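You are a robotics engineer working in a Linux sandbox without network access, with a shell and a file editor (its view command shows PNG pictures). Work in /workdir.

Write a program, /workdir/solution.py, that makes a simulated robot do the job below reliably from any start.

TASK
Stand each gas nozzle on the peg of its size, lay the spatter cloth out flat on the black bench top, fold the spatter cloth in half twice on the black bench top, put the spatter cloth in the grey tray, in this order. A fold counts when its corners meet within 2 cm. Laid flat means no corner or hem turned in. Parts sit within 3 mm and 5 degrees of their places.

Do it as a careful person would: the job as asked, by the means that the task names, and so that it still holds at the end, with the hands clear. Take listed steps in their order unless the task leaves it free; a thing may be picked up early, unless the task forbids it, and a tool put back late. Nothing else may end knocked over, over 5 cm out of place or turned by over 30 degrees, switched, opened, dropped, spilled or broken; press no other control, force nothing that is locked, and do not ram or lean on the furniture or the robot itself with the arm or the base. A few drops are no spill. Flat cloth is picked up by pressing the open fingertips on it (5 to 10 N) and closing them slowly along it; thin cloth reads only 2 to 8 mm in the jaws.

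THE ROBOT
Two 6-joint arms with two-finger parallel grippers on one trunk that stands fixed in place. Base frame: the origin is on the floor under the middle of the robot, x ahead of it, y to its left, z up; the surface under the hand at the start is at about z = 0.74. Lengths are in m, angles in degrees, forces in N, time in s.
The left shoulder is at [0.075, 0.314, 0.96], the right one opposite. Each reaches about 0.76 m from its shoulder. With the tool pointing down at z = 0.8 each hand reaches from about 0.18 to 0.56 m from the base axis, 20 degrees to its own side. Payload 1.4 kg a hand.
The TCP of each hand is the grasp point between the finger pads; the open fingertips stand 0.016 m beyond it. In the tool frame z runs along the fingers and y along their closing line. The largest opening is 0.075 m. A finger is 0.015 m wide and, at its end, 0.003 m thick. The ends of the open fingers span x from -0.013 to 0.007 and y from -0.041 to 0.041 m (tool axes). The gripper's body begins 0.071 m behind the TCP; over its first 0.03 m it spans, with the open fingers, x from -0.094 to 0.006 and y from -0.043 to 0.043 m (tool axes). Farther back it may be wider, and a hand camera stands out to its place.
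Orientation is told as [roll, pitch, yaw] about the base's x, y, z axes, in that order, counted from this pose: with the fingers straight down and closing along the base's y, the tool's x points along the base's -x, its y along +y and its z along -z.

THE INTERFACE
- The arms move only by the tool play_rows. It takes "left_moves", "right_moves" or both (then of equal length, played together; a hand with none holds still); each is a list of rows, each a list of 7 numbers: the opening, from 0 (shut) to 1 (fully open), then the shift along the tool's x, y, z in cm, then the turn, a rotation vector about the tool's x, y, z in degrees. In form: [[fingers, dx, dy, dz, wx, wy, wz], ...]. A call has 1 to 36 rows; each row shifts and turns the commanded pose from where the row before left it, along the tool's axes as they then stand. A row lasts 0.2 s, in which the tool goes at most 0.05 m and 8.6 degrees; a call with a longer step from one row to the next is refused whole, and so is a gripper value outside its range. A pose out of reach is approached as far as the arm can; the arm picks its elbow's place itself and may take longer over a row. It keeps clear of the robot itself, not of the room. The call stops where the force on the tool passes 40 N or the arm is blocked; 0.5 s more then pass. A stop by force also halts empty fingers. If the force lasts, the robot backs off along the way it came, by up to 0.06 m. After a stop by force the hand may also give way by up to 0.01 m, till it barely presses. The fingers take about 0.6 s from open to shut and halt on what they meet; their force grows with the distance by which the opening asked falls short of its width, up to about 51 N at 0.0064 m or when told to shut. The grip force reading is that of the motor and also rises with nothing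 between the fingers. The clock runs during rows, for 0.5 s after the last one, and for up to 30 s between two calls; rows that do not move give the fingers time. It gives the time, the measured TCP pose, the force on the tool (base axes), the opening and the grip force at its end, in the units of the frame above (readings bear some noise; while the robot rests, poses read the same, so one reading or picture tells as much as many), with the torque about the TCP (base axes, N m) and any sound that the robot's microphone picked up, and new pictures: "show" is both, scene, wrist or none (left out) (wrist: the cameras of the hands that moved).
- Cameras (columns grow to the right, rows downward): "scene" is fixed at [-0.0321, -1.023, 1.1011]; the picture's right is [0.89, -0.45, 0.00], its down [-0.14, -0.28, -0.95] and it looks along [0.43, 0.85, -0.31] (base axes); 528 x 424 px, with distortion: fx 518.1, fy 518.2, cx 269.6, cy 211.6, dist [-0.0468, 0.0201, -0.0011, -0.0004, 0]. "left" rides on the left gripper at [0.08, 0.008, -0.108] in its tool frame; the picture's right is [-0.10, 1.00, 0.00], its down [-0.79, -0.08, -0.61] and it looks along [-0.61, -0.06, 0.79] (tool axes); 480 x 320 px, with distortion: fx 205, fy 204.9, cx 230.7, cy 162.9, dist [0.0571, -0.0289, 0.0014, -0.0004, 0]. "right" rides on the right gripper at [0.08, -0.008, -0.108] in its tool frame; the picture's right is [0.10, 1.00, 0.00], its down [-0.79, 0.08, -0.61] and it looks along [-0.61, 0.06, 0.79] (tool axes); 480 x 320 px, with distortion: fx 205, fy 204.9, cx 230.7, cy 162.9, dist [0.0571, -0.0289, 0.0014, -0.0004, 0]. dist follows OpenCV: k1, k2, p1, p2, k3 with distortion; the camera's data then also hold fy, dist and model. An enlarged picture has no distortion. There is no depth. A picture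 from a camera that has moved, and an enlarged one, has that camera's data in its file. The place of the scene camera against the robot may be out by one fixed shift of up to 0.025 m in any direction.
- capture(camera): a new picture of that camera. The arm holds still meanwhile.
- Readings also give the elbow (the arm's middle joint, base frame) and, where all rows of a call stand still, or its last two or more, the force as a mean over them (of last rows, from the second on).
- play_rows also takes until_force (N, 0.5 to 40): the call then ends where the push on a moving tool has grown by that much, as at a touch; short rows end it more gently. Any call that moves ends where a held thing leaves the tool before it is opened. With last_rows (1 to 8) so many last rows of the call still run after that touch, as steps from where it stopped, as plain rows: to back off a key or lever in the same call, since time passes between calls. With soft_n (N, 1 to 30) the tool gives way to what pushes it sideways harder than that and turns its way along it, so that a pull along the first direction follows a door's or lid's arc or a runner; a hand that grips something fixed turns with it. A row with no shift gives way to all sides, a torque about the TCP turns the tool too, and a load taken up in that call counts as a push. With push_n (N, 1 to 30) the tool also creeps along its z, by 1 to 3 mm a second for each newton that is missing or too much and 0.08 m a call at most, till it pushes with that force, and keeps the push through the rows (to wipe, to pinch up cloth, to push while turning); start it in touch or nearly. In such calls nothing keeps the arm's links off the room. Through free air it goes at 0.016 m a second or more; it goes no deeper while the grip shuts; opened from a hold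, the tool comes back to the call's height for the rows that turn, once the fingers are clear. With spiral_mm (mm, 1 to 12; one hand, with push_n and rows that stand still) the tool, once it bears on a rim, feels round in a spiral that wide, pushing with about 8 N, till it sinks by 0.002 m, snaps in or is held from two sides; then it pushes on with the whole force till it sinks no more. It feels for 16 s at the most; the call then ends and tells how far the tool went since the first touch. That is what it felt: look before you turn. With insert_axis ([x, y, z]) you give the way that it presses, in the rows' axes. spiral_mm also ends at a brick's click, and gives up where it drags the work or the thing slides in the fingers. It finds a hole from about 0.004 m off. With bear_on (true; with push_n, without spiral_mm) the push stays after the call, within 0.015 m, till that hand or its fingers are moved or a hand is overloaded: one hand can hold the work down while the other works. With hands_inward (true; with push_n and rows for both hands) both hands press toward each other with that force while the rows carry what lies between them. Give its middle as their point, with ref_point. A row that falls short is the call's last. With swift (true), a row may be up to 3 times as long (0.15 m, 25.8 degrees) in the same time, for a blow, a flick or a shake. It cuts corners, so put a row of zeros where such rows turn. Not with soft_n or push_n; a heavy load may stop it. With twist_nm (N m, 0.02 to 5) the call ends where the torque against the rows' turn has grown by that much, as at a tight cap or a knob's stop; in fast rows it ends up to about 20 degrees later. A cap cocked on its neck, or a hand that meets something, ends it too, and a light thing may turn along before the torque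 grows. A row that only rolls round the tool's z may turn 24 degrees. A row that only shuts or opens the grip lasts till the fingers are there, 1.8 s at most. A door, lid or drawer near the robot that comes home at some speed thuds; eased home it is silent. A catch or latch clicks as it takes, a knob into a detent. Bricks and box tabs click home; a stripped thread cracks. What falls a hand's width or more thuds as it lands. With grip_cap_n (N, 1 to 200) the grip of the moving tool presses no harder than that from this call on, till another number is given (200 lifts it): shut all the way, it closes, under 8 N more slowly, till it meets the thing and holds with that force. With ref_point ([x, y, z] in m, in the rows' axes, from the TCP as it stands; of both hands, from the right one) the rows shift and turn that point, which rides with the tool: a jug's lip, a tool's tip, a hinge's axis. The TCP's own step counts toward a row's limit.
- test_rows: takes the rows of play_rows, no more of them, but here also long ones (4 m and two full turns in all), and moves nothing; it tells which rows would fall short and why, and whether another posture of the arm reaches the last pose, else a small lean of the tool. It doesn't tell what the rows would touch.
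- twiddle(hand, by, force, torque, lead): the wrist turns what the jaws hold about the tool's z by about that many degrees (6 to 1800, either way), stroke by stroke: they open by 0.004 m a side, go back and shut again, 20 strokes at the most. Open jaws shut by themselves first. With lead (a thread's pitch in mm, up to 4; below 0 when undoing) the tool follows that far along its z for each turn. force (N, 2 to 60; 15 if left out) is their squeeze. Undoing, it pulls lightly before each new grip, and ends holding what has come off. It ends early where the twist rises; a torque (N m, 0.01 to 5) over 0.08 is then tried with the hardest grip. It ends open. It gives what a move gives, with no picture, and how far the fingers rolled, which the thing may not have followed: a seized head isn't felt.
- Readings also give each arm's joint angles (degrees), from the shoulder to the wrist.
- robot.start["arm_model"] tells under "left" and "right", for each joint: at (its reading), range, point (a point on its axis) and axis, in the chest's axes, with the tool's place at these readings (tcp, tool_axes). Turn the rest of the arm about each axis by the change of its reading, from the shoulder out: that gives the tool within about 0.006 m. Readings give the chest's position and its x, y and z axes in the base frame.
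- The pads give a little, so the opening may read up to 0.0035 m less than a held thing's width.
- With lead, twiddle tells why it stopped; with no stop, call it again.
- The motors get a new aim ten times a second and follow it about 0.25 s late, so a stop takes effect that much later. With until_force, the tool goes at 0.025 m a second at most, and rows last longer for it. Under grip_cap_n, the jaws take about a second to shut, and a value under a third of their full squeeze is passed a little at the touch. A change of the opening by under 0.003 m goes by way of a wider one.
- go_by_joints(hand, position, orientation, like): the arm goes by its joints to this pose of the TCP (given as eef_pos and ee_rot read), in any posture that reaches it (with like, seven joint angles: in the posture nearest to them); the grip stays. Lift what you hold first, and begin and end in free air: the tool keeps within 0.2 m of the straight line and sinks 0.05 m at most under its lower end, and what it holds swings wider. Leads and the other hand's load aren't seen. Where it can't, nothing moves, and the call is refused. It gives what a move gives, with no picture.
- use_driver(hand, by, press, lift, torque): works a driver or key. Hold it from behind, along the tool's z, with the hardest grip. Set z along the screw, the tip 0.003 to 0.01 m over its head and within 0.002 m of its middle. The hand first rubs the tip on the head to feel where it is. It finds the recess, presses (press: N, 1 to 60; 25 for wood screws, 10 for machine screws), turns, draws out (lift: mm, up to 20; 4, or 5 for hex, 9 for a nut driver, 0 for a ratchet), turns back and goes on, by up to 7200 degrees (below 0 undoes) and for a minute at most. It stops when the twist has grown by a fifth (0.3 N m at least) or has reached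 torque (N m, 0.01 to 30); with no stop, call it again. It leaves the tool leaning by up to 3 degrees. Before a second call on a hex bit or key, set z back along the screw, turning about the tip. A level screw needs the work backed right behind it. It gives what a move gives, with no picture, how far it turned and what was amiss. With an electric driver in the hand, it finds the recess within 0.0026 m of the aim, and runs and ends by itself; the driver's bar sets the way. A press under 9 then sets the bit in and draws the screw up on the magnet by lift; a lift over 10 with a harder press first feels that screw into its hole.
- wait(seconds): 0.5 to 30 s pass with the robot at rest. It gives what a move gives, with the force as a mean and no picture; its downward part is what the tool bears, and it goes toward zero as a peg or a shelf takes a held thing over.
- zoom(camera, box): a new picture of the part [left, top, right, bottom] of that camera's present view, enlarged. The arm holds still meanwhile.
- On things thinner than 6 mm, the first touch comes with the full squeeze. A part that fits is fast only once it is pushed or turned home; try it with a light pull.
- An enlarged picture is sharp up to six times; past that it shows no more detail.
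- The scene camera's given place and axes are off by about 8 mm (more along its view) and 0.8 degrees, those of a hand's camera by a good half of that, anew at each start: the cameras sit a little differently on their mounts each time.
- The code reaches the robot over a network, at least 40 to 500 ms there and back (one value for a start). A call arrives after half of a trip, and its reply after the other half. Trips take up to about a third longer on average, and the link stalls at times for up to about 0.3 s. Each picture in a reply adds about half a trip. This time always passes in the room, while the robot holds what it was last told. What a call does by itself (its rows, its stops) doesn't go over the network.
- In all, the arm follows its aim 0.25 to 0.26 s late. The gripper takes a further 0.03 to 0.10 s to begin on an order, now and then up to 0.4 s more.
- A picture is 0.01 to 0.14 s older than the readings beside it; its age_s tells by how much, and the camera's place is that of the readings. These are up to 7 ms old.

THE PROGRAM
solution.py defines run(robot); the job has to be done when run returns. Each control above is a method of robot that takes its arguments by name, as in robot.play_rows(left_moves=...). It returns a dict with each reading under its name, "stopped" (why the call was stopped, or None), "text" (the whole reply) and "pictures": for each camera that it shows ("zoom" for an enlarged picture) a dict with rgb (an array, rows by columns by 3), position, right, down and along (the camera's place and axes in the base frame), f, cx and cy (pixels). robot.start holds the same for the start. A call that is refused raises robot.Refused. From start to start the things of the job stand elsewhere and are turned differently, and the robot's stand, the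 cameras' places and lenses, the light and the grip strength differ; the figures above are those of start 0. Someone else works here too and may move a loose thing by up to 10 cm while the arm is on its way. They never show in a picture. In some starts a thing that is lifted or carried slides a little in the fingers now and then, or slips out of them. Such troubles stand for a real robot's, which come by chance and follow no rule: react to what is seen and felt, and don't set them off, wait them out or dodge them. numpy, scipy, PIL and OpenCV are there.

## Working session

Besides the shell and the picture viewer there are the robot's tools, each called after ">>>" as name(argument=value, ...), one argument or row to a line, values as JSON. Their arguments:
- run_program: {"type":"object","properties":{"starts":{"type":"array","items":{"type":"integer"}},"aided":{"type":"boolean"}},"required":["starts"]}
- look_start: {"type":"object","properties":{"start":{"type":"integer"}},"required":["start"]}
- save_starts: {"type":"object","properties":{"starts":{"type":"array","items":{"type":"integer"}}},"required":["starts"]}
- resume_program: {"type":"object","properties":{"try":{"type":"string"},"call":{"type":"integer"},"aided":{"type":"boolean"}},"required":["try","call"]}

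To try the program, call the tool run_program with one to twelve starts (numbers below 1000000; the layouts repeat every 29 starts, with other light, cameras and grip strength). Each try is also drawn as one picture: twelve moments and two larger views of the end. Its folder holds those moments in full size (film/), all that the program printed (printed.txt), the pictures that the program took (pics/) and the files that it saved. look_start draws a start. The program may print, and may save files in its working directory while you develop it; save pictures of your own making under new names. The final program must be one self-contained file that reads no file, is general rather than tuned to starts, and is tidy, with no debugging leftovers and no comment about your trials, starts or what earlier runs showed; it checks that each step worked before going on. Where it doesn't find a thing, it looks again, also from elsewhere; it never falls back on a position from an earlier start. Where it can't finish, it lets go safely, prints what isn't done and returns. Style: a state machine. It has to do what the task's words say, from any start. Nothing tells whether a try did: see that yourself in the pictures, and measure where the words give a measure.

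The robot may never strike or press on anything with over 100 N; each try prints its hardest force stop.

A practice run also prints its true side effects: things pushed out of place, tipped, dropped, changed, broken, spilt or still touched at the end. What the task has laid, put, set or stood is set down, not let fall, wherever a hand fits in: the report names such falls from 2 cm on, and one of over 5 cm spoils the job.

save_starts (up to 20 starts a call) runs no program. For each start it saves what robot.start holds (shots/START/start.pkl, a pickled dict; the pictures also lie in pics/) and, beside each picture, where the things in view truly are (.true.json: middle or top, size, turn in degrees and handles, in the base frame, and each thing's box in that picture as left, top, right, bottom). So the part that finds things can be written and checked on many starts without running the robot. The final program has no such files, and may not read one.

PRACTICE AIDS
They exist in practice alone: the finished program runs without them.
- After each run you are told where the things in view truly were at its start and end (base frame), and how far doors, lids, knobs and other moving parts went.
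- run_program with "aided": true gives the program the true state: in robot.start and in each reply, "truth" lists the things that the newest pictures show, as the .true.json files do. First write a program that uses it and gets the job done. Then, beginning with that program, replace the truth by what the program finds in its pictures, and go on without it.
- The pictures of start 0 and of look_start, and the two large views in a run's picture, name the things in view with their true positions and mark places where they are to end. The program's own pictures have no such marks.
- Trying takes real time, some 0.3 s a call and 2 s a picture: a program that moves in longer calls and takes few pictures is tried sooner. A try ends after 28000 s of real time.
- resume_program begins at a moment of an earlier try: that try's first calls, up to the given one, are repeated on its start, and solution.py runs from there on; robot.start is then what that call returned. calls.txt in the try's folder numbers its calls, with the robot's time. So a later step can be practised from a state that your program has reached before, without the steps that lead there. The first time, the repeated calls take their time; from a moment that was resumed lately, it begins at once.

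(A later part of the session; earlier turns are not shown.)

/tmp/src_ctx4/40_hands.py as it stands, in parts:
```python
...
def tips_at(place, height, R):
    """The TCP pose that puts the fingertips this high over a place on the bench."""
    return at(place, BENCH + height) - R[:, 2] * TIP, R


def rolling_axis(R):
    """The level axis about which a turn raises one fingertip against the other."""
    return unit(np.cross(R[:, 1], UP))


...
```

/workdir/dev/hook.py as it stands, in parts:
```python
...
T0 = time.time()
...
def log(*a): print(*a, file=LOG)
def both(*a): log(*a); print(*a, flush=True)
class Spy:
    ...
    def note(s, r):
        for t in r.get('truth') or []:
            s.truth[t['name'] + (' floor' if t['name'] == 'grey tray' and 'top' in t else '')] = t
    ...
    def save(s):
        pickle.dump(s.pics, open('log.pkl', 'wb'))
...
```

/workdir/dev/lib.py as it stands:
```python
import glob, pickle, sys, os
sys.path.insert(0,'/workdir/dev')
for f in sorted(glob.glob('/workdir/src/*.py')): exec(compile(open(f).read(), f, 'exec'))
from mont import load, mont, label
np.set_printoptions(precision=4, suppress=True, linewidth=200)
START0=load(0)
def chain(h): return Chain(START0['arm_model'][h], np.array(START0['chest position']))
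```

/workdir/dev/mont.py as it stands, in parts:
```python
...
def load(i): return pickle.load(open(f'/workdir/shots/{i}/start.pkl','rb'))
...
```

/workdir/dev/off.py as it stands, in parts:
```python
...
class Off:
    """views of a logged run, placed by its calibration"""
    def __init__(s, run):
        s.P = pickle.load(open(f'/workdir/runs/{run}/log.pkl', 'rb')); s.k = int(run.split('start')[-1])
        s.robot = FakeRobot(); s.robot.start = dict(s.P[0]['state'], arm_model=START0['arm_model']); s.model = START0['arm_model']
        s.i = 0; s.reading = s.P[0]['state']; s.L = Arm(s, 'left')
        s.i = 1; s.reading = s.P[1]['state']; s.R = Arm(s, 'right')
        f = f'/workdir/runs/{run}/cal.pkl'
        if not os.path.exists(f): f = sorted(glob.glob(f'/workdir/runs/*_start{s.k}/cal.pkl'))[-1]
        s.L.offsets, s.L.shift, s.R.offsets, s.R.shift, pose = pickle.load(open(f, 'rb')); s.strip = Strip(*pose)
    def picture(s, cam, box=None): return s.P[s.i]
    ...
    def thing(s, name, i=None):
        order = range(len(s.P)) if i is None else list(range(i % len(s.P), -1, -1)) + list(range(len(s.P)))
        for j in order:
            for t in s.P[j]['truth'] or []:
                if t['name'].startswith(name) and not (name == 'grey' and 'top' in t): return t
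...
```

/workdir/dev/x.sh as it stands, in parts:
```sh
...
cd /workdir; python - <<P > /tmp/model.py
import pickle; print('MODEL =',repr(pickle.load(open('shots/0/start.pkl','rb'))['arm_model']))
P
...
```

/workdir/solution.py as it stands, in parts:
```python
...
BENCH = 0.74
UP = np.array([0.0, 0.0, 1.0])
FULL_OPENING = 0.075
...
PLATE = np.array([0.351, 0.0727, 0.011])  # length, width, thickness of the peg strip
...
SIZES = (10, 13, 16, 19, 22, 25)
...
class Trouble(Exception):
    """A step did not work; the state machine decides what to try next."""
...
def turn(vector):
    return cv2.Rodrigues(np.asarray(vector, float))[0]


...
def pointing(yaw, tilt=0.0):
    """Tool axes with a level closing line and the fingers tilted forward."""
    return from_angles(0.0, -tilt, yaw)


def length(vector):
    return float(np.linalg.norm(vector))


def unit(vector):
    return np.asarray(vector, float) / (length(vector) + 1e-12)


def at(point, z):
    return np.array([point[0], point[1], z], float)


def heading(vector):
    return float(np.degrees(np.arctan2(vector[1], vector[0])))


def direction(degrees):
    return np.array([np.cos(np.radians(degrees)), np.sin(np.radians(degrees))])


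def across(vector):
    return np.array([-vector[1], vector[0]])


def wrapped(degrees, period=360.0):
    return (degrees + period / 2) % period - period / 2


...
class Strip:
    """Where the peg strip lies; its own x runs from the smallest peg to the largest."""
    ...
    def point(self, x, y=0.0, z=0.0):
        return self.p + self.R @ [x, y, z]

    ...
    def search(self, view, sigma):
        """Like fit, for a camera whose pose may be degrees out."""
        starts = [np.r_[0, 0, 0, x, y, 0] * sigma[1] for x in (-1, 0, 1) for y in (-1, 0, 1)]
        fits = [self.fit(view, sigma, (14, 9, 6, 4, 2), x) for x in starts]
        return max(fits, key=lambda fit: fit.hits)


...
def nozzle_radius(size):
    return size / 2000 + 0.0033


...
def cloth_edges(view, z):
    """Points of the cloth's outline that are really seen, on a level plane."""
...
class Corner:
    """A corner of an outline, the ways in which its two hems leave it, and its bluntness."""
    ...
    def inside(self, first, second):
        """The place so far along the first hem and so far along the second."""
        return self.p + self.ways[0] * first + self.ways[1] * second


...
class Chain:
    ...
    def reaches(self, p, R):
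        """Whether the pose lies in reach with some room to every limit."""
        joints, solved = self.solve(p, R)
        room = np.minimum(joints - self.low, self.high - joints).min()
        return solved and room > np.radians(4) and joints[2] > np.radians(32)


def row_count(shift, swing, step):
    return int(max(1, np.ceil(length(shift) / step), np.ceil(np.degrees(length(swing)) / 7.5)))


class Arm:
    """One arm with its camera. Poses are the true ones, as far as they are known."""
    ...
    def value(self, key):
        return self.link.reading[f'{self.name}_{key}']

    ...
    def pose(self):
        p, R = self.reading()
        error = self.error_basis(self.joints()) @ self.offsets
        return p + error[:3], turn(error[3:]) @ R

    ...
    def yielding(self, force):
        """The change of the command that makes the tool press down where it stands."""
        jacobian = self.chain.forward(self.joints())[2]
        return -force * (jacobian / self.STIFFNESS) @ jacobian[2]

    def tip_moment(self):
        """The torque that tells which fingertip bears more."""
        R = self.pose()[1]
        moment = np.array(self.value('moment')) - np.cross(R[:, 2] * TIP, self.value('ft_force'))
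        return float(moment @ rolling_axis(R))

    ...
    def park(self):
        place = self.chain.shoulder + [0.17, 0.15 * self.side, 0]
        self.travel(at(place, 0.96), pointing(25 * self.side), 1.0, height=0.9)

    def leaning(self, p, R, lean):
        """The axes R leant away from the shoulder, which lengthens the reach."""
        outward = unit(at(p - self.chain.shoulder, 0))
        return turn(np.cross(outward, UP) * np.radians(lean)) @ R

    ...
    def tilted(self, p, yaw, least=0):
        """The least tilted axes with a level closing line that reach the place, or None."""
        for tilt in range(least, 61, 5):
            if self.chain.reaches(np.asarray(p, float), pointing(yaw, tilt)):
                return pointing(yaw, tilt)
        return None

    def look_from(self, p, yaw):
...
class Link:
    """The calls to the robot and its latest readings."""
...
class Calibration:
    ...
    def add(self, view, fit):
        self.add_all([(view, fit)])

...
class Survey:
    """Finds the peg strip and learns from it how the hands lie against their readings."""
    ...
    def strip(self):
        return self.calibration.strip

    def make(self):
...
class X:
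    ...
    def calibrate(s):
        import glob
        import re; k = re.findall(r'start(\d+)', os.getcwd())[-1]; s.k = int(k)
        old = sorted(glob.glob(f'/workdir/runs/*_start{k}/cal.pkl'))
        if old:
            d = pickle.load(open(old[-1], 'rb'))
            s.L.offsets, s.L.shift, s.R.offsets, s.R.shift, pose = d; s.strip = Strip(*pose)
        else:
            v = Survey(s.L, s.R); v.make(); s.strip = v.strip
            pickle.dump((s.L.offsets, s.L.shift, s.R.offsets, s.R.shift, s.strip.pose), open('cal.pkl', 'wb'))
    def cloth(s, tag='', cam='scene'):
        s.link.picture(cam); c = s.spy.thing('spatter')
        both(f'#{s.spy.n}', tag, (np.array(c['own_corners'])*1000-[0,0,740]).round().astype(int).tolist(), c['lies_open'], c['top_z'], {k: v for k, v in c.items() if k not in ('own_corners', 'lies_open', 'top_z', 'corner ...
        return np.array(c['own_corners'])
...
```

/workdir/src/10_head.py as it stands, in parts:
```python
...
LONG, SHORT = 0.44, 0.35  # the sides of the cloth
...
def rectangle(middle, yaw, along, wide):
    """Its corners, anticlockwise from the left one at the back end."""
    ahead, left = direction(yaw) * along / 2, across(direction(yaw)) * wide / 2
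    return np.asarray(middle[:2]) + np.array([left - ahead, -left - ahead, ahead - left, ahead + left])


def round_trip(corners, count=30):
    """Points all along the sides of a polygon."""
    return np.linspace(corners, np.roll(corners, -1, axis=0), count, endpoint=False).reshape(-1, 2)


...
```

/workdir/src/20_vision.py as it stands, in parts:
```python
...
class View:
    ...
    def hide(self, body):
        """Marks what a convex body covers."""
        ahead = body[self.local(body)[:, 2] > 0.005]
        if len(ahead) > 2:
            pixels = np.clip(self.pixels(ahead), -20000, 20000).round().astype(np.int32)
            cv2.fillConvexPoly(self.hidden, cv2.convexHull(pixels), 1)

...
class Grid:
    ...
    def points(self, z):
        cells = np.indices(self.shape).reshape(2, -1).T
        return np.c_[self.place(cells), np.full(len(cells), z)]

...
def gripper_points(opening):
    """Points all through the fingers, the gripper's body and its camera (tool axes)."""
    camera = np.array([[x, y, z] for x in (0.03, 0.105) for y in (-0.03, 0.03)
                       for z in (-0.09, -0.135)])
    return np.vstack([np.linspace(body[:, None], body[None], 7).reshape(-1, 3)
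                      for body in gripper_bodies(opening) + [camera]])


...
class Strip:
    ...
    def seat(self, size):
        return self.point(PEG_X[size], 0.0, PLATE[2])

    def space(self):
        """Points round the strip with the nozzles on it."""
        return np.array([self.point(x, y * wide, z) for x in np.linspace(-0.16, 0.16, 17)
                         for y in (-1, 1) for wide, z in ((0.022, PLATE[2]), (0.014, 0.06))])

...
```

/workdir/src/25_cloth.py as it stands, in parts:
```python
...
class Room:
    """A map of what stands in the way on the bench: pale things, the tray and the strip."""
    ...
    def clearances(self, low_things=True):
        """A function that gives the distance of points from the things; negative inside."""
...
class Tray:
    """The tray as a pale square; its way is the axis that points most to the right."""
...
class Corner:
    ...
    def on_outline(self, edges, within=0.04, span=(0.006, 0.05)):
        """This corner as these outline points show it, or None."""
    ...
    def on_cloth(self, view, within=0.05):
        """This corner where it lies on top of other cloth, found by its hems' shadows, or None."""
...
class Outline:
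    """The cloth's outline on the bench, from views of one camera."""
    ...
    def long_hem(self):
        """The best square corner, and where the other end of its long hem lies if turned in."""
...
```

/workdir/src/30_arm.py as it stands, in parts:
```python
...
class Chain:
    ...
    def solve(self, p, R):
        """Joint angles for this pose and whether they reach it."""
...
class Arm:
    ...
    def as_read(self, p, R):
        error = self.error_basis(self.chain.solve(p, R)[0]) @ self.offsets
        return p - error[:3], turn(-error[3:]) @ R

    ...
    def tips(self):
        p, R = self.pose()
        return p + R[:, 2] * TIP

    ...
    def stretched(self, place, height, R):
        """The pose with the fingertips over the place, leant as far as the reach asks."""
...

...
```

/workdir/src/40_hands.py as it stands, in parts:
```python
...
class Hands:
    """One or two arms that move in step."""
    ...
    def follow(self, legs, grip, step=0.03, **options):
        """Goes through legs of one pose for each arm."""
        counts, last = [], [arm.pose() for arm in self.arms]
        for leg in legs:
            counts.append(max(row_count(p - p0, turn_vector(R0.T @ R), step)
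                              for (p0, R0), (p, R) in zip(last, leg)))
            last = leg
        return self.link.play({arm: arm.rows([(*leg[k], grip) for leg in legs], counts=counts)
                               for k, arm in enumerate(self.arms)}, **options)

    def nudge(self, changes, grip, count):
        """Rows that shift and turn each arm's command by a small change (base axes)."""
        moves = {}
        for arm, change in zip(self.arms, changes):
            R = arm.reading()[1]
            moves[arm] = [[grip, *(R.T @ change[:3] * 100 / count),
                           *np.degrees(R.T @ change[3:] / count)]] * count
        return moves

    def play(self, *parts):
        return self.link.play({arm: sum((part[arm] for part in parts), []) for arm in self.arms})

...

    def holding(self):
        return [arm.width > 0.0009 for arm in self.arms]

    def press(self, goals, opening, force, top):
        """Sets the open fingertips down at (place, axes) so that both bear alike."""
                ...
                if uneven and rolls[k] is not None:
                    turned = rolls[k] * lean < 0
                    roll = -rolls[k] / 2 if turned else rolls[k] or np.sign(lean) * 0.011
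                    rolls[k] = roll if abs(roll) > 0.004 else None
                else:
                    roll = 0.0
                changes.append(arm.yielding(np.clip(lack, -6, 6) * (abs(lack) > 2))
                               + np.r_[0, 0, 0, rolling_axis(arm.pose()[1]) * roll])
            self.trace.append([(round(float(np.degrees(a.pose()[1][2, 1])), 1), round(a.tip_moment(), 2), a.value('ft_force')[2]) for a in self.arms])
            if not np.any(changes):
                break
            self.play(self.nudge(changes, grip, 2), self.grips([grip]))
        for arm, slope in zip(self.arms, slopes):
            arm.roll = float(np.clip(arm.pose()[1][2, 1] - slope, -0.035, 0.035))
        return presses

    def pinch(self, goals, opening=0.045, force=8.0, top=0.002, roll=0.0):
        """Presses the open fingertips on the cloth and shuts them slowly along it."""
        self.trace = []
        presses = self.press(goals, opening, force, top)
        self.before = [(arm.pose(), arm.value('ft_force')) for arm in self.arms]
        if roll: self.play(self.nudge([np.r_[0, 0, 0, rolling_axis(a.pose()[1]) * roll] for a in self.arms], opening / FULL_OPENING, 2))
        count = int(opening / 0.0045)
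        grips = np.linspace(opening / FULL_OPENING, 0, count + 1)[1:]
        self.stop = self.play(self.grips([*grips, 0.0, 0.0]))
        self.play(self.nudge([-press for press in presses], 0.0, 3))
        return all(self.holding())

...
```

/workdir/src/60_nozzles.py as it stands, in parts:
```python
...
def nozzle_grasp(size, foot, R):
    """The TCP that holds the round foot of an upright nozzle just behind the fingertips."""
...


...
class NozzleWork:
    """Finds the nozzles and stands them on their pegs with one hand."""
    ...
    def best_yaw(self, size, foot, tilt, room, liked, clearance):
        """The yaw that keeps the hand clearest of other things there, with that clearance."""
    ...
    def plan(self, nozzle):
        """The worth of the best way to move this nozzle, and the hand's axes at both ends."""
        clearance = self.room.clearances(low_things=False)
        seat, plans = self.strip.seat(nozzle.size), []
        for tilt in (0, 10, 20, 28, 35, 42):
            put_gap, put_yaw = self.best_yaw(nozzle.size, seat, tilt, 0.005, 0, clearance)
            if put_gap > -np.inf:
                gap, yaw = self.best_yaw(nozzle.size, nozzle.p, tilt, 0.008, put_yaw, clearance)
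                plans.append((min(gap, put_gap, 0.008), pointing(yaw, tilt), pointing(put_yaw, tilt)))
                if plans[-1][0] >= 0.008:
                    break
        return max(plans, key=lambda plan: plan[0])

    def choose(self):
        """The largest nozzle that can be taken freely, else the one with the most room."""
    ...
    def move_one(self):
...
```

```bash
cd /workdir && python - <<'E'
s=open('src/40_hands.py').read()
old=s[s.index("    def nudge(self"):s.index("    def play(self")]
s=s.replace('''    def nudge(self''','''    def go(self, legs, grip, step=0.03):
        """Like follow, but makes sure that the hands get there."""
        for _ in range(3):
            stopped = self.follow(legs, grip, step)
            if stopped:
                raise Trouble(f'a move was stopped: {stopped}')
            gaps = [length(arm.pose()[0] - p) for arm, (p, _) in zip(self.arms, legs[-1])]
            if max(gaps) < 0.025:
                return
            legs = legs[-1:]
        raise Trouble('the hands do not get to their places')

    def hover(self, goals, height, opening):
        """Brings the fingertips over (place, axes), by way of a safe height."""
        ends = [tips_at(place, height, R) for place, R in goals]
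        poses, legs = [arm.pose() for arm in self.arms], []
        if max(length((p - end)[:2]) for (p, _), (end, _) in zip(poses, ends)) > 0.06:
            legs.append([(at(p, max(p[2], 0.86)), R) for p, R in poses])
            legs.append([([max(end[0], 0.3), end[1] + 0.02 * arm.side, 0.87], R)
                         for arm, (end, R) in zip(self.arms, ends)])
        self.go(legs + [ends], opening / FULL_OPENING, 0.045)

    def nudge(self''')
s=s.replace("counts.append(max(row_count(p - p0,","counts.append(max(row_count(np.subtract(p, p0),")
s=s.replace('''    def holding(self):
        return [arm.width > 0.0009 for arm in self.arms]

''','')
s=s.replace('''            self.trace.append([(round(float(np.degrees(a.pose()[1][2, 1])), 1), round(a.tip_moment(), 2), a.value('ft_force')[2]) for a in self.arms])
''','')
old=s[s.index("    def pinch(self"):]
new='''    def pinch(self, goals, opening, force=8.0, top=0.002):
        """Presses the open fingertips on the cloth and shuts them slowly along it."""
        presses = self.press(goals, opening, force, top)
        count = int(opening / 0.0045)
        grips = np.linspace(opening / FULL_OPENING, 0, count + 1)[1:]
        self.play(self.grips([*grips, 0.0, 0.0]))
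        self.play(self.nudge([-press for press in presses], 0.0, 3))

    def let_go(self, opening=0.04, rise=0.08):
        grip = opening / FULL_OPENING
        self.play(self.grips([grip * share for share in (0.25, 0.5, 0.75, 1, 1)]))
        self.rise(rise, grip)

    def rise(self, height, grip):
        self.follow([[(p + UP * height, R) for p, R in (arm.pose() for arm in self.arms)]], grip, 0.02)

    def set_down(self, top, force):
        """Rows that bring the fingertips down on the cloth to bear with this force."""
        return self.nudge([np.r_[0, 0, BENCH + top - arm.tips()[2], 0, 0, 0] + arm.yielding(force)
                           for arm in self.arms], 0.0, 5)

    def spread(self, opening=0.045):
        """Undoes a pinch: sets the tips down and draws the outer one outward along the bench."""
        count = int(opening / 0.005)
        ways = [arm.pose()[1][:2, 1] * arm.side for arm in self.arms]
        parting = self.nudge([np.r_[way * opening / 2, 0, 0, 0, 0] for way in ways], 0.0, count)
        for arm, rows in parting.items():
            parting[arm] = [[opening / FULL_OPENING * (k + 1) / count, *row[1:]]
                            for k, row in enumerate(rows)]
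        self.play(self.set_down(0.002, 4.0), parting, self.grips([opening / FULL_OPENING] * 2))
        self.rise(0.1, opening / FULL_OPENING)

    def slide(self, legs, top, force=4.0):
        """Presses the shut fingertips on the cloth and takes it through legs of (place, axes)."""
        self.hover(legs[0], 0.06, 0.0)
        for _ in range(2):
            self.follow([[tips_at(place, top + 0.012, R) for place, R in legs[0]]], 0.0, 0.015)
        self.play(self.set_down(top, force), self.grips([0.0] * 2))
        for leg in legs[1:]:
            lacks = [np.clip(force - arm.value('ft_force')[2], -4, 3) for arm in self.arms]
            goals = [tips_at(place, arm.tips()[2] - BENCH, R) for arm, (place, R) in zip(self.arms, leg)]
            extra = [arm.yielding(0.7 * lack) for arm, lack in zip(self.arms, lacks)]
            self.follow([[(p + more[:3], turn(more[3:]) @ R)
                          for (p, R), more in zip(goals, extra)]], 0.0, 0.012)
        self.play(self.nudge([np.r_[0, 0, 0.005, 0, 0, 0] - arm.yielding(force)
                              for arm in self.arms], 0.0, 3))
        self.rise(0.09, 0.0)
'''
s=s.replace(old,new)
open('src/40_hands.py','w').write(s)
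E
cat > src/70_cloth.py <<'E'


# ---------------------------------------------------------------- working the cloth

class Pinch:
    """How a corner is taken: the jaws' opening and where they are set against its hems."""

    def __init__(self, opening, along, inward, layers=1):
        self.opening, self.along, self.inward, self.layers = opening, along, inward, layers
        self.top = 0.0015 * layers

    def place(self, corner):
        return corner.inside(self.along, self.inward)

    def goal(self, arm, corner):
        """Both fingertips on the cloth, closing along the first hem."""
        place = self.place(corner)
        return place, arm.tilted(place, wrapped(heading(corner.ways[0]) + 90, 180))

    def holds(self, arm):
        return arm.width > 0.0009


class FlapPinch(Pinch):
    """For a corner that lies on top of other cloth."""


class EdgePinch(Pinch):
    """One fingertip on the bench and one on the cloth, closing across the first hem."""

    def __init__(self, opening, along, bite, layers=1, tilt=0):
        super().__init__(opening, along, bite - opening / 2, layers)
        self.top, self.tilt = self.top / 2, tilt

    def goal(self, arm, corner):
        place, way = self.place(corner), corner.ways[0]
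        inward = across(way) * np.sign(across(way) @ corner.ways[1])
        R = arm.tilted(place, heading(way), self.tilt)
        slope = 2 * self.top / self.opening * np.sign(R[:2, 1] @ inward)
        return place, turn(rolling_axis(R) * slope) @ R

    def holds(self, arm):
        return arm.width > 0.0004 + 0.0025 * (self.layers - 1)


class ClothWork:
    """Lays the cloth flat, folds it and puts it in the tray."""

    HEM = Pinch(0.045, 0.033, 0.013)
    FLAP = FlapPinch(0.045, 0.031, 0.011, layers=2)
    FIRST_FOLD = EdgePinch(0.038, 0.016, 0.022)
    SECOND_FOLD = EdgePinch(0.045, 0.018, 0.027, layers=2, tilt=25)
    PACKET = EdgePinch(0.052, 0.0, 0.035, layers=4)

    def __init__(self, left, right, room):
        self.left, self.right, self.room = left, right, room
        self.arms = (left, right)
        self.hands = Hands(left, right)
        self.near = max(0.225, room.strip.point(-PLATE[0] / 2)[0] - 0.007)
        self.middle = room.strip.p[1] - 0.275

    # ---- looking

    def look(self, arm, around=None, margin=0.0):
        view = arm.look(around, margin)
        view.hide(self.room.strip.space())
        return view

    def find_tray(self):
        for x, y, yaw in ((0.08, -0.28, -80), (0.0, -0.42, 0), (0.1, -0.1, -80), (0.15, -0.5, -20)):
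            view = self.right.look_from([self.near + x, self.middle + y, 1.01], yaw, 0.0)
            self.room.add(view)
            tray = Tray(view)
            if tray.found:
                self.room.tray = tray
                return
        raise Trouble('the tray is not to be seen')

    def overview(self):
        """The cloth's outline as the left camera sees it."""
        self.right.park()
        views = []
        for x, y, yaw in ((0.03, 0.0, 0), (0.12, 0.1, -25), (0.1, -0.08, 20), (0.05, 0.25, -60)):
            self.left.look_from([self.near + x, max(self.middle, -0.06) + y, 0.99], yaw, 0.0)
            views.append(self.look(self.left))
            self.room.add(views[-1])
            outline = Outline(views)
            if outline.found and outline.whole:
                break
        if not outline.found:
            raise Trouble('the cloth is not to be seen')
        return outline

    def find_corner(self, arm, guess, pinch):
        view = self.look(arm, [at(guess.p, BENCH)], 0.09)
        if isinstance(pinch, FlapPinch):
            return guess.on_cloth(view)
        return guess.on_outline(cloth_edges(view, BENCH + pinch.top), 0.05)

    # ---- taking hold

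    def take(self, corners, pinch):
        """Pinches the cloth at a corner for each arm named; gives the corners as they lay."""
        corners, todo = dict(corners), list(corners)
        for attempt in range(3):
            hands = Hands(*todo)
            hands.hover([pinch.goal(arm, corners[arm]) for arm in todo], 0.075, pinch.opening)
            for arm in todo:
                corners[arm] = self.find_corner(arm, corners[arm], pinch)
                if corners[arm] is None:
                    raise Trouble('a corner of the cloth is not where it was')
            hands.pinch([pinch.goal(arm, corners[arm]) for arm in todo], pinch.opening,
                        8.0 + attempt, pinch.top)
            todo = [arm for arm in todo if not pinch.holds(arm)]
            if not todo:
                return corners
            Hands(*todo).let_go(pinch.opening, 0.04)
        raise Trouble('the fingers get no hold on the cloth')

    def carry(self, hands, legs, step=0.025):
        hands.go(legs, 0.0, step)
        if min(arm.width for arm in hands.arms) < 0.0004:
            raise Trouble('the cloth has slipped out')

    def abreast(self, places, height, axes):
        """Poses with the fingertips over two places, both tilted forward as far as reach asks."""
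        for tilt in range(0, 91, 5):
            forward = turn([0, -np.radians(tilt), 0])
            poses = [tips_at(place, height, forward @ R) for place, R in zip(places, axes)]
            if all(arm.reaches(*pose) for arm, pose in zip(self.arms, poses)):
                return poses
        raise Trouble('the hands do not reach far enough')

    # ---- laying flat

    def choose_place(self):
        """Picks the place for the flat cloth that leaves the most room round it."""
        clearance = self.room.clearances()

        def worth(y):
            sides = round_trip(rectangle((self.near + SHORT / 2 - 0.015, y), 0, SHORT - 0.03, LONG))
            return min(clearance(sides).min(), 0.04) - 0.05 * abs(y)

        self.middle = max(self.room.strip.p[1] - np.arange(0.24, 0.34, 0.004), key=worth)

    def take_turned_hem(self, outline):
        """Takes the free corner and the flap that the other end of its long hem forms."""
        found = outline.long_hem()
        if found is None:
            raise Trouble('the cloth shows no corner')
        free, flap = found
        flap = Corner(flap.p, flap.ways[::-1])
        first, second = self.arms if flap.p[1] > free.p[1] else self.arms[::-1]
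        self.take({first: flap}, self.FLAP)
        place, R = first.tips(), first.pose()[1]
        aside = first.stretched(free.inside(0.32, 0.08), 0.12, pointing(heading(rolling_axis(R)) / 2))
        self.carry(Hands(first), [[tips_at(place, 0.045, R)], [aside]], 0.02)
        self.take({second: free}, self.HEM)
        Hands(second).rise(0.06, 0.0)
        return 0.362

    def take_near_hem(self, outline):
        self.take(zip(self.arms, outline.corners()), self.HEM)
        return min(0.372, length(self.left.tips() - self.right.tips()) + 0.01)

    DRAPE = [(0.12, 0.2), (0.22, 0.34), (0.35, 0.34), (0.35, 0.3), (0.22, 0.16), (0.1, 0.05), (0.013, 0.01)]

    def drape(self, span):
        """Lifts the cloth by its near hem till it hangs, and lays it down toward the robot."""
        legs = [self.abreast([(self.near + x, self.middle + side * span / 2) for side in (1, -1)],
                             height, [pointing(0)] * 2) for x, height in self.DRAPE]
        self.carry(self.hands, legs[:3], 0.03)
        self.carry(self.hands, legs[3:], 0.02)
        self.hands.spread()

    def lay_flat(self, outline):
        self.choose_place()
        open_out = outline.area > 0.75 * LONG * SHORT
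        self.drape(self.take_near_hem(outline) if open_out else self.take_turned_hem(outline))

    @staticmethod
    def sides(corners):
        """The lengths of the near, right, far and left side."""
        return np.array([length(corners[k].p - corners[k - 3].p) for k in range(4)])

    def is_flat(self, outline):
        corners = outline.corners()
        return (np.all(self.sides(corners) > np.array([LONG, SHORT] * 2) - 0.014)
                and max(corner.blunt for corner in corners) < 0.009)

    # ---- folding

    def far_corners(self, guesses, within, layers):
        found = []
        for arm, guess in zip(self.arms, guesses):
            view = self.look(arm, [at(guess.p, BENCH)], 0.03 + within)
            edges = cloth_edges(view, BENCH + 0.0015 * layers)
            found.append(guess.on_outline(edges, within, (0.005, 0.035)) or guess)
        return found

    APEX, SHORT_OF, END_HEIGHT = (0.005, 0.01), 0.005, 0.015

    def fold(self, corners, pinch, depth, draw):
        """Lays the near corners on the far ones; first draws the far ones nearer if asked to."""
        near = self.take(zip(self.arms, corners), pinch)
        far = [corners[3], corners[2]]
        far = [Corner(end.p + near[arm].p - start.p, end.ways)
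               for arm, start, end in zip(self.arms, corners, far)]
        starts = [arm.tips()[:2] for arm in self.arms]
        insets = [(start - near[arm].p) @ near[arm].ways[0] for arm, start in zip(self.arms, starts)]
        used = pinch.inward + pinch.opening / 2
        apex = depth / 2 - used + self.APEX[1]

        def leg(places, height):
            yaw = heading(across(places[1] - places[0]))
            return self.abreast(places, height, [pointing(yaw - 90 * arm.side, pinch.tilt)
                                                 for arm in self.arms])

        def before_far(distance):
            ahead = unit(across(far[1].p - far[0].p))
            return np.array([corner.p - ahead * distance - across(ahead) * inset * arm.side
                             for arm, corner, inset in zip(self.arms, far, insets)])

        starts = np.array(starts)
        top = before_far(depth / 2 - self.APEX[0])
        if draw:
            top = starts + (top - starts) * 0.1
        self.carry(self.hands, [leg(starts + (top - starts) * share, height) for share, height
                                in ((0.03, 0.02), (0.5, 0.55 * apex), (1.0, apex))], 0.02)
        if draw:
            far = [Corner(corner.inside(0, 0.12), corner.ways) for corner in far]
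            far = self.far_corners(far, 0.1, pinch.layers)
            self.carry(self.hands, [leg(before_far(depth / 2 - self.APEX[0]), apex)], 0.02)
        far = self.far_corners(far, 0.05, pinch.layers)
        self.note = dict(used=depth - np.array([(c.p - s) @ -c.ways[1] for c, s in zip(far, starts)]), insets=insets, far=[c.p for c in far])
        rest = depth / 2 - used
        self.carry(self.hands, [leg(before_far(used + 0.75 * rest), 0.85 * apex),
                                leg(before_far(used + 0.045), 0.055)], 0.015)
        far = self.far_corners(far, 0.03, pinch.layers)
        self.note['far2'] = [c.p for c in far]
        end = leg(before_far(used + self.SHORT_OF), self.END_HEIGHT)
        self.carry(self.hands, [end], 0.012)
        self.carry(self.hands, [end], 0.012)
        self.hands.let_go(0.03)

    def turn_round(self, corners):
        """Turns the once folded cloth on the bench till its long side points ahead."""
        clearance = self.room.clearances()
        start = np.mean([corner.p for corner in corners], axis=0)
        start_yaw = heading(corners[1].p + corners[2].p - corners[0].p - corners[3].p)

        def room(middle, yaw):
            return min(clearance(round_trip(rectangle(middle, yaw, LONG, SHORT / 2))).min(), 0.025)

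        ends = [(np.array([self.near + 0.02, y]) + direction(yaw) * LONG / 2, yaw)
                for y in self.middle + np.arange(-0.2, 0.1, 0.01) for yaw in range(-15, 16, 5)]
        end, end_yaw = max(ends, key=lambda o: room(*o) - 4e-4 * abs(o[1]) - 0.03 * abs(o[0][1]))
        offsets = np.mgrid[-4:3, -4:9].reshape(2, -1).T * 0.01
        legs = []
        for share in np.linspace(0, 1, 8):
            middle, yaw = start + (end - start) * share, start_yaw + (end_yaw - start_yaw) * share
            if 0 < share < 1:
                middle = middle + max(offsets, key=lambda o: room(middle + o, yaw) - 0.3 * length(o))
            places = [middle - direction(yaw) * self.SPAN * arm.side for arm in self.arms]
            axes = [arm.leaning(at(place, 0), pointing(yaw + 45 - 45 * arm.side), 20 * share)
                    for arm, place in zip(self.arms, places)]
            legs.append([(place, arm.stretched(place, 0.0, R)[1])
                         for arm, place, R in zip(self.arms, places, axes)])
        self.hands.slide(legs, 0.003)

    SPAN = 0.125

    # ---- into the tray

    def packet(self):
        """The folded cloth's corners as the right camera sees them, starting at its right side."""
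        self.left.park()
        tray = self.room.tray
        self.right.look_from(at(tray.p - tray.way * 0.26 - [0.13, 0], 0.96), 0, 0.0)
        outline = Outline([self.look(self.right)], BENCH + 0.005)
        if not outline.found:
            raise Trouble('the cloth is not to be seen')
        return outline.corners(90)

    def line_up(self, corners):
        """Slides the folded cloth in line with the tray; tells whether that was needed."""
        tray = self.room.tray
        middle = np.mean([corner.p for corner in corners], axis=0)
        edge = (corners[0].p + corners[1].p) / 2
        wanted = (tray.p - edge) @ across(tray.way) / across(tray.way)[0]
        shift = np.clip(wanted, self.near + 0.1 - middle[0], self.near + 0.25 - middle[0])
        if abs(shift) < 0.03:
            return False
        places = np.linspace(middle, middle + [shift, 0], 3) + [0.03 * np.sign(shift), 0]
        R = self.right.tilted(places[places[:, 0].argmax()], 0)
        Hands(self.right).slide([[(place, R)] for place in places], 0.006)
        return True

    def put_in_tray(self, corners):
        """Draws the folded cloth by the middle of its right side low over the tray's rim."""
        arm, tray, pinch = self.right, self.room.tray, self.PACKET
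        hands, way = Hands(arm), unit(corners[1].p - corners[0].p)
        edge = Corner((corners[0].p + corners[1].p) / 2, [way, across(way)])
        for attempt in range(3):
            hands.hover([pinch.goal(arm, edge)], 0.075, pinch.opening)
            edges = cloth_edges(self.look(arm, [at(edge.p, BENCH)], 0.07), BENCH + 0.005)
            along, inward = ((edges - edge.p) @ np.array(edge.ways).T).T
            inward = inward[(np.abs(along) < 0.015) & (np.abs(inward) < 0.05)]
            if len(inward) == 0:
                raise Trouble('the folded cloth is not where it was')
            edge.p = edge.inside(0, np.median(inward))
            hands.pinch([pinch.goal(arm, edge)], pinch.opening, 8.0 + attempt, pinch.top)
            if pinch.holds(arm):
                break
            hands.let_go(pinch.opening, 0.04)
        else:
            raise Trouble('the fingers get no hold on the folded cloth')
        legs = [[tips_at(arm.tips(), 0.035, arm.pose()[1])]]
        legs += [[arm.stretched(tray.p + tray.way * far, height, pointing(tray.yaw))]
                 for far, height in ((-0.16, 0.075), (0.03, 0.08), (0.08, 0.05), (0.08, 0.02))]
        self.carry(hands, legs[:3])
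        self.carry(hands, legs[3:], 0.015)
        hands.let_go(0.03, 0.14)
E
cat > dev/y.sh <<'E'
#!/bin/bash
# y.sh experiment.py : lib + hook + ylib + experiment
cd /workdir; python - <<P > /tmp/model.py
import pickle; print('MODEL =',repr(pickle.load(open('shots/0/start.pkl','rb'))['arm_model']))
P
cat src/[1-8]*.py dev/hook.py /tmp/model.py dev/ylib.py $1 > solution.py; python -m py_compile solution.py
E
chmod +x dev/y.sh
cat > dev/ylib.py <<'E'

import glob, re
def mm(v): return (np.array(v, float) * 1000).round().astype(int).tolist()
def m1(v): return (np.array(v, float) * 1000).round(1).tolist()
def wrap(cls, name, after=None, before=None):
    f = getattr(cls, name)
    def g(self, *a, **k):
        if before: before(self, *a, **k)
        r = f(self, *a, **k)
        if after: after(self, r, *a, **k)
        return r
    setattr(cls, name, g)
class Y:
    def __init__(s, robot):
        s.spy = Spy(robot); s.link = Link(s.spy)
        s.L, s.R = Arm(s.link, 'left'), Arm(s.link, 'right')
        s.k = int(re.findall(r'start(\d+)', os.getcwd())[-1])
    def calibrate(s):
        old = sorted(glob.glob(f'/workdir/runs/*_start{s.k}/cal.pkl'))
        if old:
            s.L.offsets, s.L.shift, s.R.offsets, s.R.shift, pose = pickle.load(open(old[-1], 'rb')); s.strip = Strip(*pose)
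        else:
            v = Survey(s.L, s.R); v.make(); s.strip = v.strip
            pickle.dump((s.L.offsets, s.L.shift, s.R.offsets, s.R.shift, s.strip.pose), open('cal.pkl', 'wb'))
        s.room = Room(s.strip)
    def cloth(s, tag='', say=both):
        s.link.picture('scene'); c = s.spy.thing('spatter'); k = np.array(c['own_corners'])
        d = lambda i, j: mm(k[i, :2] - k[j, :2])
        if tag.startswith('f1'): t = f'gaps {d(0,3)} {d(1,2)}'
        elif tag.startswith('f2'): t = f'max {max(mm([length(a-b) for a in k for b in k]))} 0-1 {d(0,1)} 3-2 {d(3,2)} 0-3 {d(0,3)} 1-2 {d(1,2)}'
        else: t = f'sides {mm([length(k[i] - k[i-3]) for i in range(4)])} c0 {mm(k[0]-[0,0,.74])}'
        say(f'#{s.spy.n}', tag, t, c['lies_open'], mm(c['top_z'] - .74)); log('   corners', mm(k))
        return k
def run(robot):
    global y
    y = Y(robot)
    try: go(y)
    except Trouble as t: both(f'#{y.spy.n} TROUBLE', t); log(traceback.format_exc())
    except Exception: both(traceback.format_exc()[-900:])
    y.spy.save(); both('real', round(time.time() - T0))
def pinch_note(h, r, goals, *a, **k):
    both(f'#{y.spy.n} pinch', [(arm.name[0], m1(arm.width)) for arm in h.arms])
    log('   tips off', [mm(arm.tips() - at(g[0], BENCH)) for arm, g in zip(h.arms, goals)])
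wrap(Hands, 'pinch', pinch_note)
def nozzles(y):
    N = NozzleWork(y.L, y.strip, y.room); y.R.park(); st = {}
    def chosen(n, r): st['n'] = y.spy.n; st['t'] = f"{r[0]} t{round(np.degrees(np.arccos(-r[1][2,2])))} y{round(heading(rolling_axis(r[1])))},{round(heading(rolling_axis(r[2])))}"
    wrap(NozzleWork, 'choose', chosen)
    def aimed(n, r, size, *a): f, h, d = n.seen; st['t'] += f" w{m1(y.L.width - 2 * nozzle_radius(size))} cam{mm(f.x[:3])} {f.share:.1f} in{m1(d)} {h.share:.1f}"
    wrap(NozzleWork, 'aim', aimed)
    def inserted(n, r, home, R): st['t'] += f" end{m1(y.L.pose()[0] - home)} F{y.L.value('ft_force')[2]} c{y.spy.n - st['m']}"
    wrap(NozzleWork, 'insert', inserted, lambda *a: st.update(m=y.spy.n))
    N.search(); both('found', sorted(N.loose), y.spy.n)
    for _ in range(8):
        if len(N.seated) == 6: break
        try:
            if not N.loose: N.search()
            if not N.loose: break
            N.move_one(); both(f"#{st['n']}", st['t'], f'{N.sat.share:.1f}')
        except Trouble as t:
            both(f"#{st['n']}", st['t'], 'TROUBLE', t); N.search()
    y.L.park()
def cloth(y, upto=9):
    W = ClothWork(y.L, y.R, y.room); y.L.park(); W.find_tray()
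    for k in range(4):
        O = W.overview(); c = O.corners()
        if k: both('  seen', mm(W.sides(c)), mm([q.blunt for q in c]), W.is_flat(O))
        if W.is_flat(O) or k == 3: break
        W.lay_flat(O); y.cloth('laid')
    if upto < 1 or O.area < .9 * LONG * SHORT: return
    W.fold(c, W.FIRST_FOLD, SHORT, False); y.cloth('f1'); both('  used', mm(W.note['used']), 'moved', mm(np.subtract(W.note['far2'], W.note['far'])))
    c = W.overview().corners(); both('  seen', mm(W.sides(c)))
    if upto < 2: return
    W.turn_round(c); y.cloth('f1 turned')
    c = W.overview().corners(); both('  seen', mm(W.sides(c)), mm(c[0].p), mm(c[3].p))
    W.fold(c, W.SECOND_FOLD, LONG, True); y.cloth('f2'); both('  moved', mm(np.subtract(W.note['far2'], W.note['far'])))
    c = W.packet(); both('  seen', mm(W.sides(c)))
    if W.line_up(c): y.cloth('f2 slid'); c = W.packet()
    W.put_in_tray(c); y.R.look(); y.R.park(); y.cloth('f2 tray')
E
cat > dev/y1.py <<'E'
def go(y):
    y.calibrate()
    if y.k in (2, 6, 9, 17, 20, 26): nozzles(y)
    else: cloth(y)
E
dev/y.sh dev/y1.py && python - <<'E'
exec(open('/workdir/dev/off.py').read())
import time
o=Off('035_start9'); n=len(o.P); room=Room(o.strip)
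for i in (n-8,n-7): room.add(o.view(i))
N=NozzleWork(o.L,o.strip,room)
NAMES=dict(zip(SIZES,['ten','thirteen','sixteen','nineteen','twenty-two','twenty-five']))
class Z: pass
for s,nm in NAMES.items():
    z=Z(); z.size=s; z.p=at(o.thing(nm+' millimetre gas')['centre'],BENCH); N.loose[s]=z; print(s,z.p)
while N.loose:
    t=time.time(); s,a,b=N.choose(); print(s,N.plan(N.loose[s])[0],round(np.degrees(np.arccos(-a[2,2]))),round(heading(rolling_axis(a))),round(heading(rolling_axis(b))),round(time.time()-t,1)); N.loose.pop(s); N.seated.add(s)
E
```

```text
10 [0.324 0.467 0.74 ]
13 [0.531 0.441 0.74 ]
16 [0.394 0.433 0.74 ]
19 [0.451 0.391 0.74 ]
22 [0.674 0.578 0.74 ]
25 [0.646 0.404 0.74 ]
25 0.008 35 10 1 0.5
19 0.008 0 3 1 0.4
16 0.008 0 82 81 0.4
13 0.008 0 97 71 0.5
10 0.008 0 52 52 0.4Traceback (most recent call last):
  File "<stdin>", line 11, in <module>
  File "/workdir/src/60_nozzles.py", line 100, in choose
    raise Trouble('no nozzle can be taken')
Trouble: no nozzle can be taken
```

```bash
cd /workdir && cat > /tmp/a.py <<'E'
exec(open('/workdir/dev/off.py').read())
o=Off('035_start9'); n=len(o.P); room=Room(o.strip)
for i in (n-8,n-7): room.add(o.view(i))
N=NozzleWork(o.L,o.strip,room); cl=room.clearances(False)
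p=np.array([.674,.578,.74]); print(cl([p]),[cl([p+[d,0,0]])[0] for d in (.02,.04,.06)])
for t in (20,28,35,42):
    print(t,N.best_yaw(22,p,t,.008,0,cl),N.best_yaw(22,o.strip.seat(22),t,.005,0,cl))
    for h in (0,.075):
        R=pointing(25,t); q=nozzle_grasp(22,p,R)+UP*h; j,ok=o.L.chain.solve(*o.L.as_read(q,R)); print('   ',ok,np.degrees(j).round())
ch=chain('left')
far=[]
for k in range(29):
    import json
    T=[t for f in glob.glob(f'shots/{k}/pics/*.true.json') for t in (lambda d:d if isinstance(d,list) else d.get('things',d))(json.load(open(f)))]
    N_={t['name']:t['centre'] for t in T if 'gas nozzle' in t['name'] and 'centre' in t}
    far.append((round(max(length(np.array(c[:2])-[.06,.3]) for c in N_.values()),3),k,len(N_)))
print(sorted(far)[::-1])
E
python /tmp/a.py
```

```text
[0.1081] [np.float32(0.09593178), np.float32(0.08516963), np.float32(0.07910389)]
20 (-inf, 24.363767751836928) (np.float64(0.011979345936565354), np.float64(0.6884687811548973))
    False [-25.  75.  33.  54.  90.  -2.]
    False [-25.  68.  33.  61.  90.  -2.]
28 (-inf, 24.363767751836928) (np.float64(0.011979345936565354), np.float64(0.6884687811548973))
    False [-25.  76.  33.  45.  90.  -2.]
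    False [-25.  69.  33.  53.  90.  -2.]
35 (-inf, 24.363767751836928) (np.float64(0.011979345936565354), np.float64(0.6884687811548973))
    False [-25.  77.  34.  35.  90.  -2.]
    False [-25.  70.  33.  44.  90.  -2.]
42 (-inf, 24.363767751836928) (np.float64(0.011979345936565354), np.float64(0.6884687811548973))
    False [-25.  98.   2.  47.  90.  -2.]
    False [-25.  69.  36.  34.  89.  -2.]
[(0.674, 9, 6), (0.613, 11, 6), (0.61, 6, 6), (0.605, 12, 6), (0.597, 10, 6), (0.593, 8, 6), (0.572, 0, 6), (0.57, 19, 6), (0.568, 16, 6), (0.562, 24, 6), (0.559, 23, 6), (0.552, 17, 6), (0.551, 21, 6), (0.546, 25, 6), (0.546, 5, 6), (0.542, 13, 6), (0.537, 28, 6), (0.528, 3, 6), (0.522, 1, 6), (0.513, 20, 6), (0.502, 22, 6), (0.5, 14, 6), (0.5, 4, 6), (0.493, 18, 6), (0.471, 7, 6), (0.443, 2, 6), (0.44, 15, 6), (0.421, 27, 6), (0.359, 26, 6)]
```

```bash
cd /workdir && cat > /tmp/a.py <<'E'
exec(open('/workdir/dev/off.py').read())
ch=chain('left'); print(np.degrees(ch.low),np.degrees(ch.high)); print(ch.points,ch.tcp)
for j3 in (0,20,30,33,36,40,45,50,60):
    j=np.radians([0,60,j3,0,90,0]); p,R,J=ch.forward(j); w=p-R[:,2]*length(ch.tcp-ch.points[3])
    print(j3, round(length(J[:3,1]-J[:3,3]),4))
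for t in (35,38,42,46,50,55):
    R=pointing(24,t); out=[]
    for h in (0,.04,.075):
        r=max(r for r in np.arange(.6,.75,.002) if ch.solve(nozzle_grasp(22,at([.06,.3]+direction(24)*r,BENCH),R)+UP*h,R)[1]); out.append(round(r,3))
    g=gripper_points(.04)@R.T+nozzle_grasp(22,np.zeros(3),R)
    print(t,out,'camera lens h',(nozzle_grasp(22,np.zeros(3),R)+R@[.08,0,-.108])[2].round(3),'box low',g[-400:,2].min().round(3))
E
python /tmp/a.py; python - <<'E'
import cv2,numpy as np,pickle
P=pickle.load(open('/workdir/runs/030_start5/log.pkl','rb'))
S=[p for p in P if p['cam']=='scene']
cv2.imwrite('/workdir/view/a.png',cv2.resize(S[min(2,len(S)-1)]['rgb'],None,fx=2,fy=2,interpolation=cv2.INTER_CUBIC)[...,::-1])
E
```

```text
[-148.  -88.    2.  -88.    2. -118.] [173. 118. 175.  88. 178. 118.]
[[0.06   0.2999 0.919 ]
 [0.0747 0.3134 0.9599]
 [0.0905 0.328  1.223 ]
 [0.2753 0.4984 1.2028]
 [0.3046 0.5255 1.129 ]
 [0.2755 0.4991 1.0935]] [0.2311 0.5004 0.9626]
0 0.5124
20 0.5154
30 0.511
33 0.5089
36 0.5065
40 0.5027
45 0.4971
50 0.4906
60 0.4748
35 [np.float64(0.642), np.float64(0.64), np.float64(0.634)] camera lens h 0.067 box low 0.038
38 [np.float64(0.654), np.float64(0.652), np.float64(0.646)] camera lens h 0.06 box low 0.03
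42 [np.float64(0.67), np.float64(0.668), np.float64(0.664)] camera lens h 0.05 box low 0.02
46 [np.float64(0.686), np.float64(0.684), np.float64(0.68)] camera lens h 0.041 box low 0.01
50 [np.float64(0.7), np.float64(0.698), np.float64(0.694)] camera lens h 0.031 box low 0.001
55 [np.float64(0.716), np.float64(0.716), np.float64(0.714)] camera lens h 0.019 box low -0.012
```

View /workdir/view/a.png

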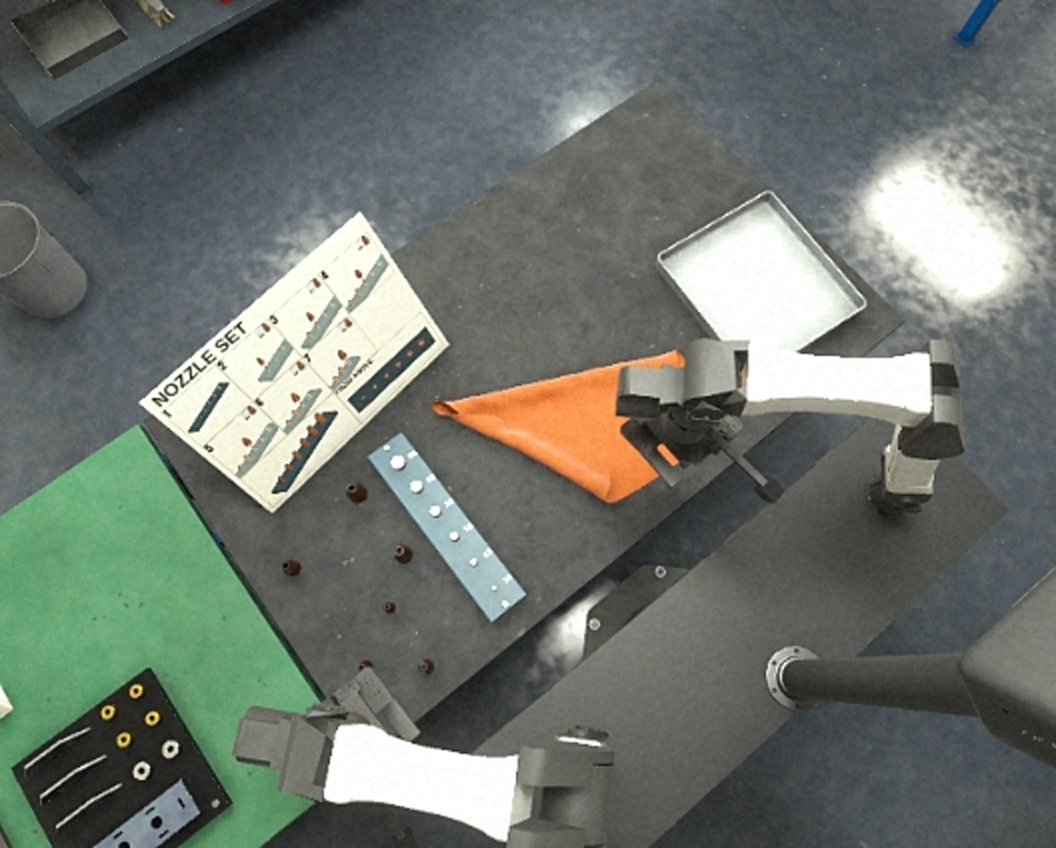

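```bash
cd /workdir && sed -i 's/for tilt in (0, 10, 20, 28, 35, 42):/for tilt in (0, 10, 20, 28, 35, 41, 46, 49):/' src/60_nozzles.py && dev/y.sh dev/y1.py
```

```text
(no output)
```

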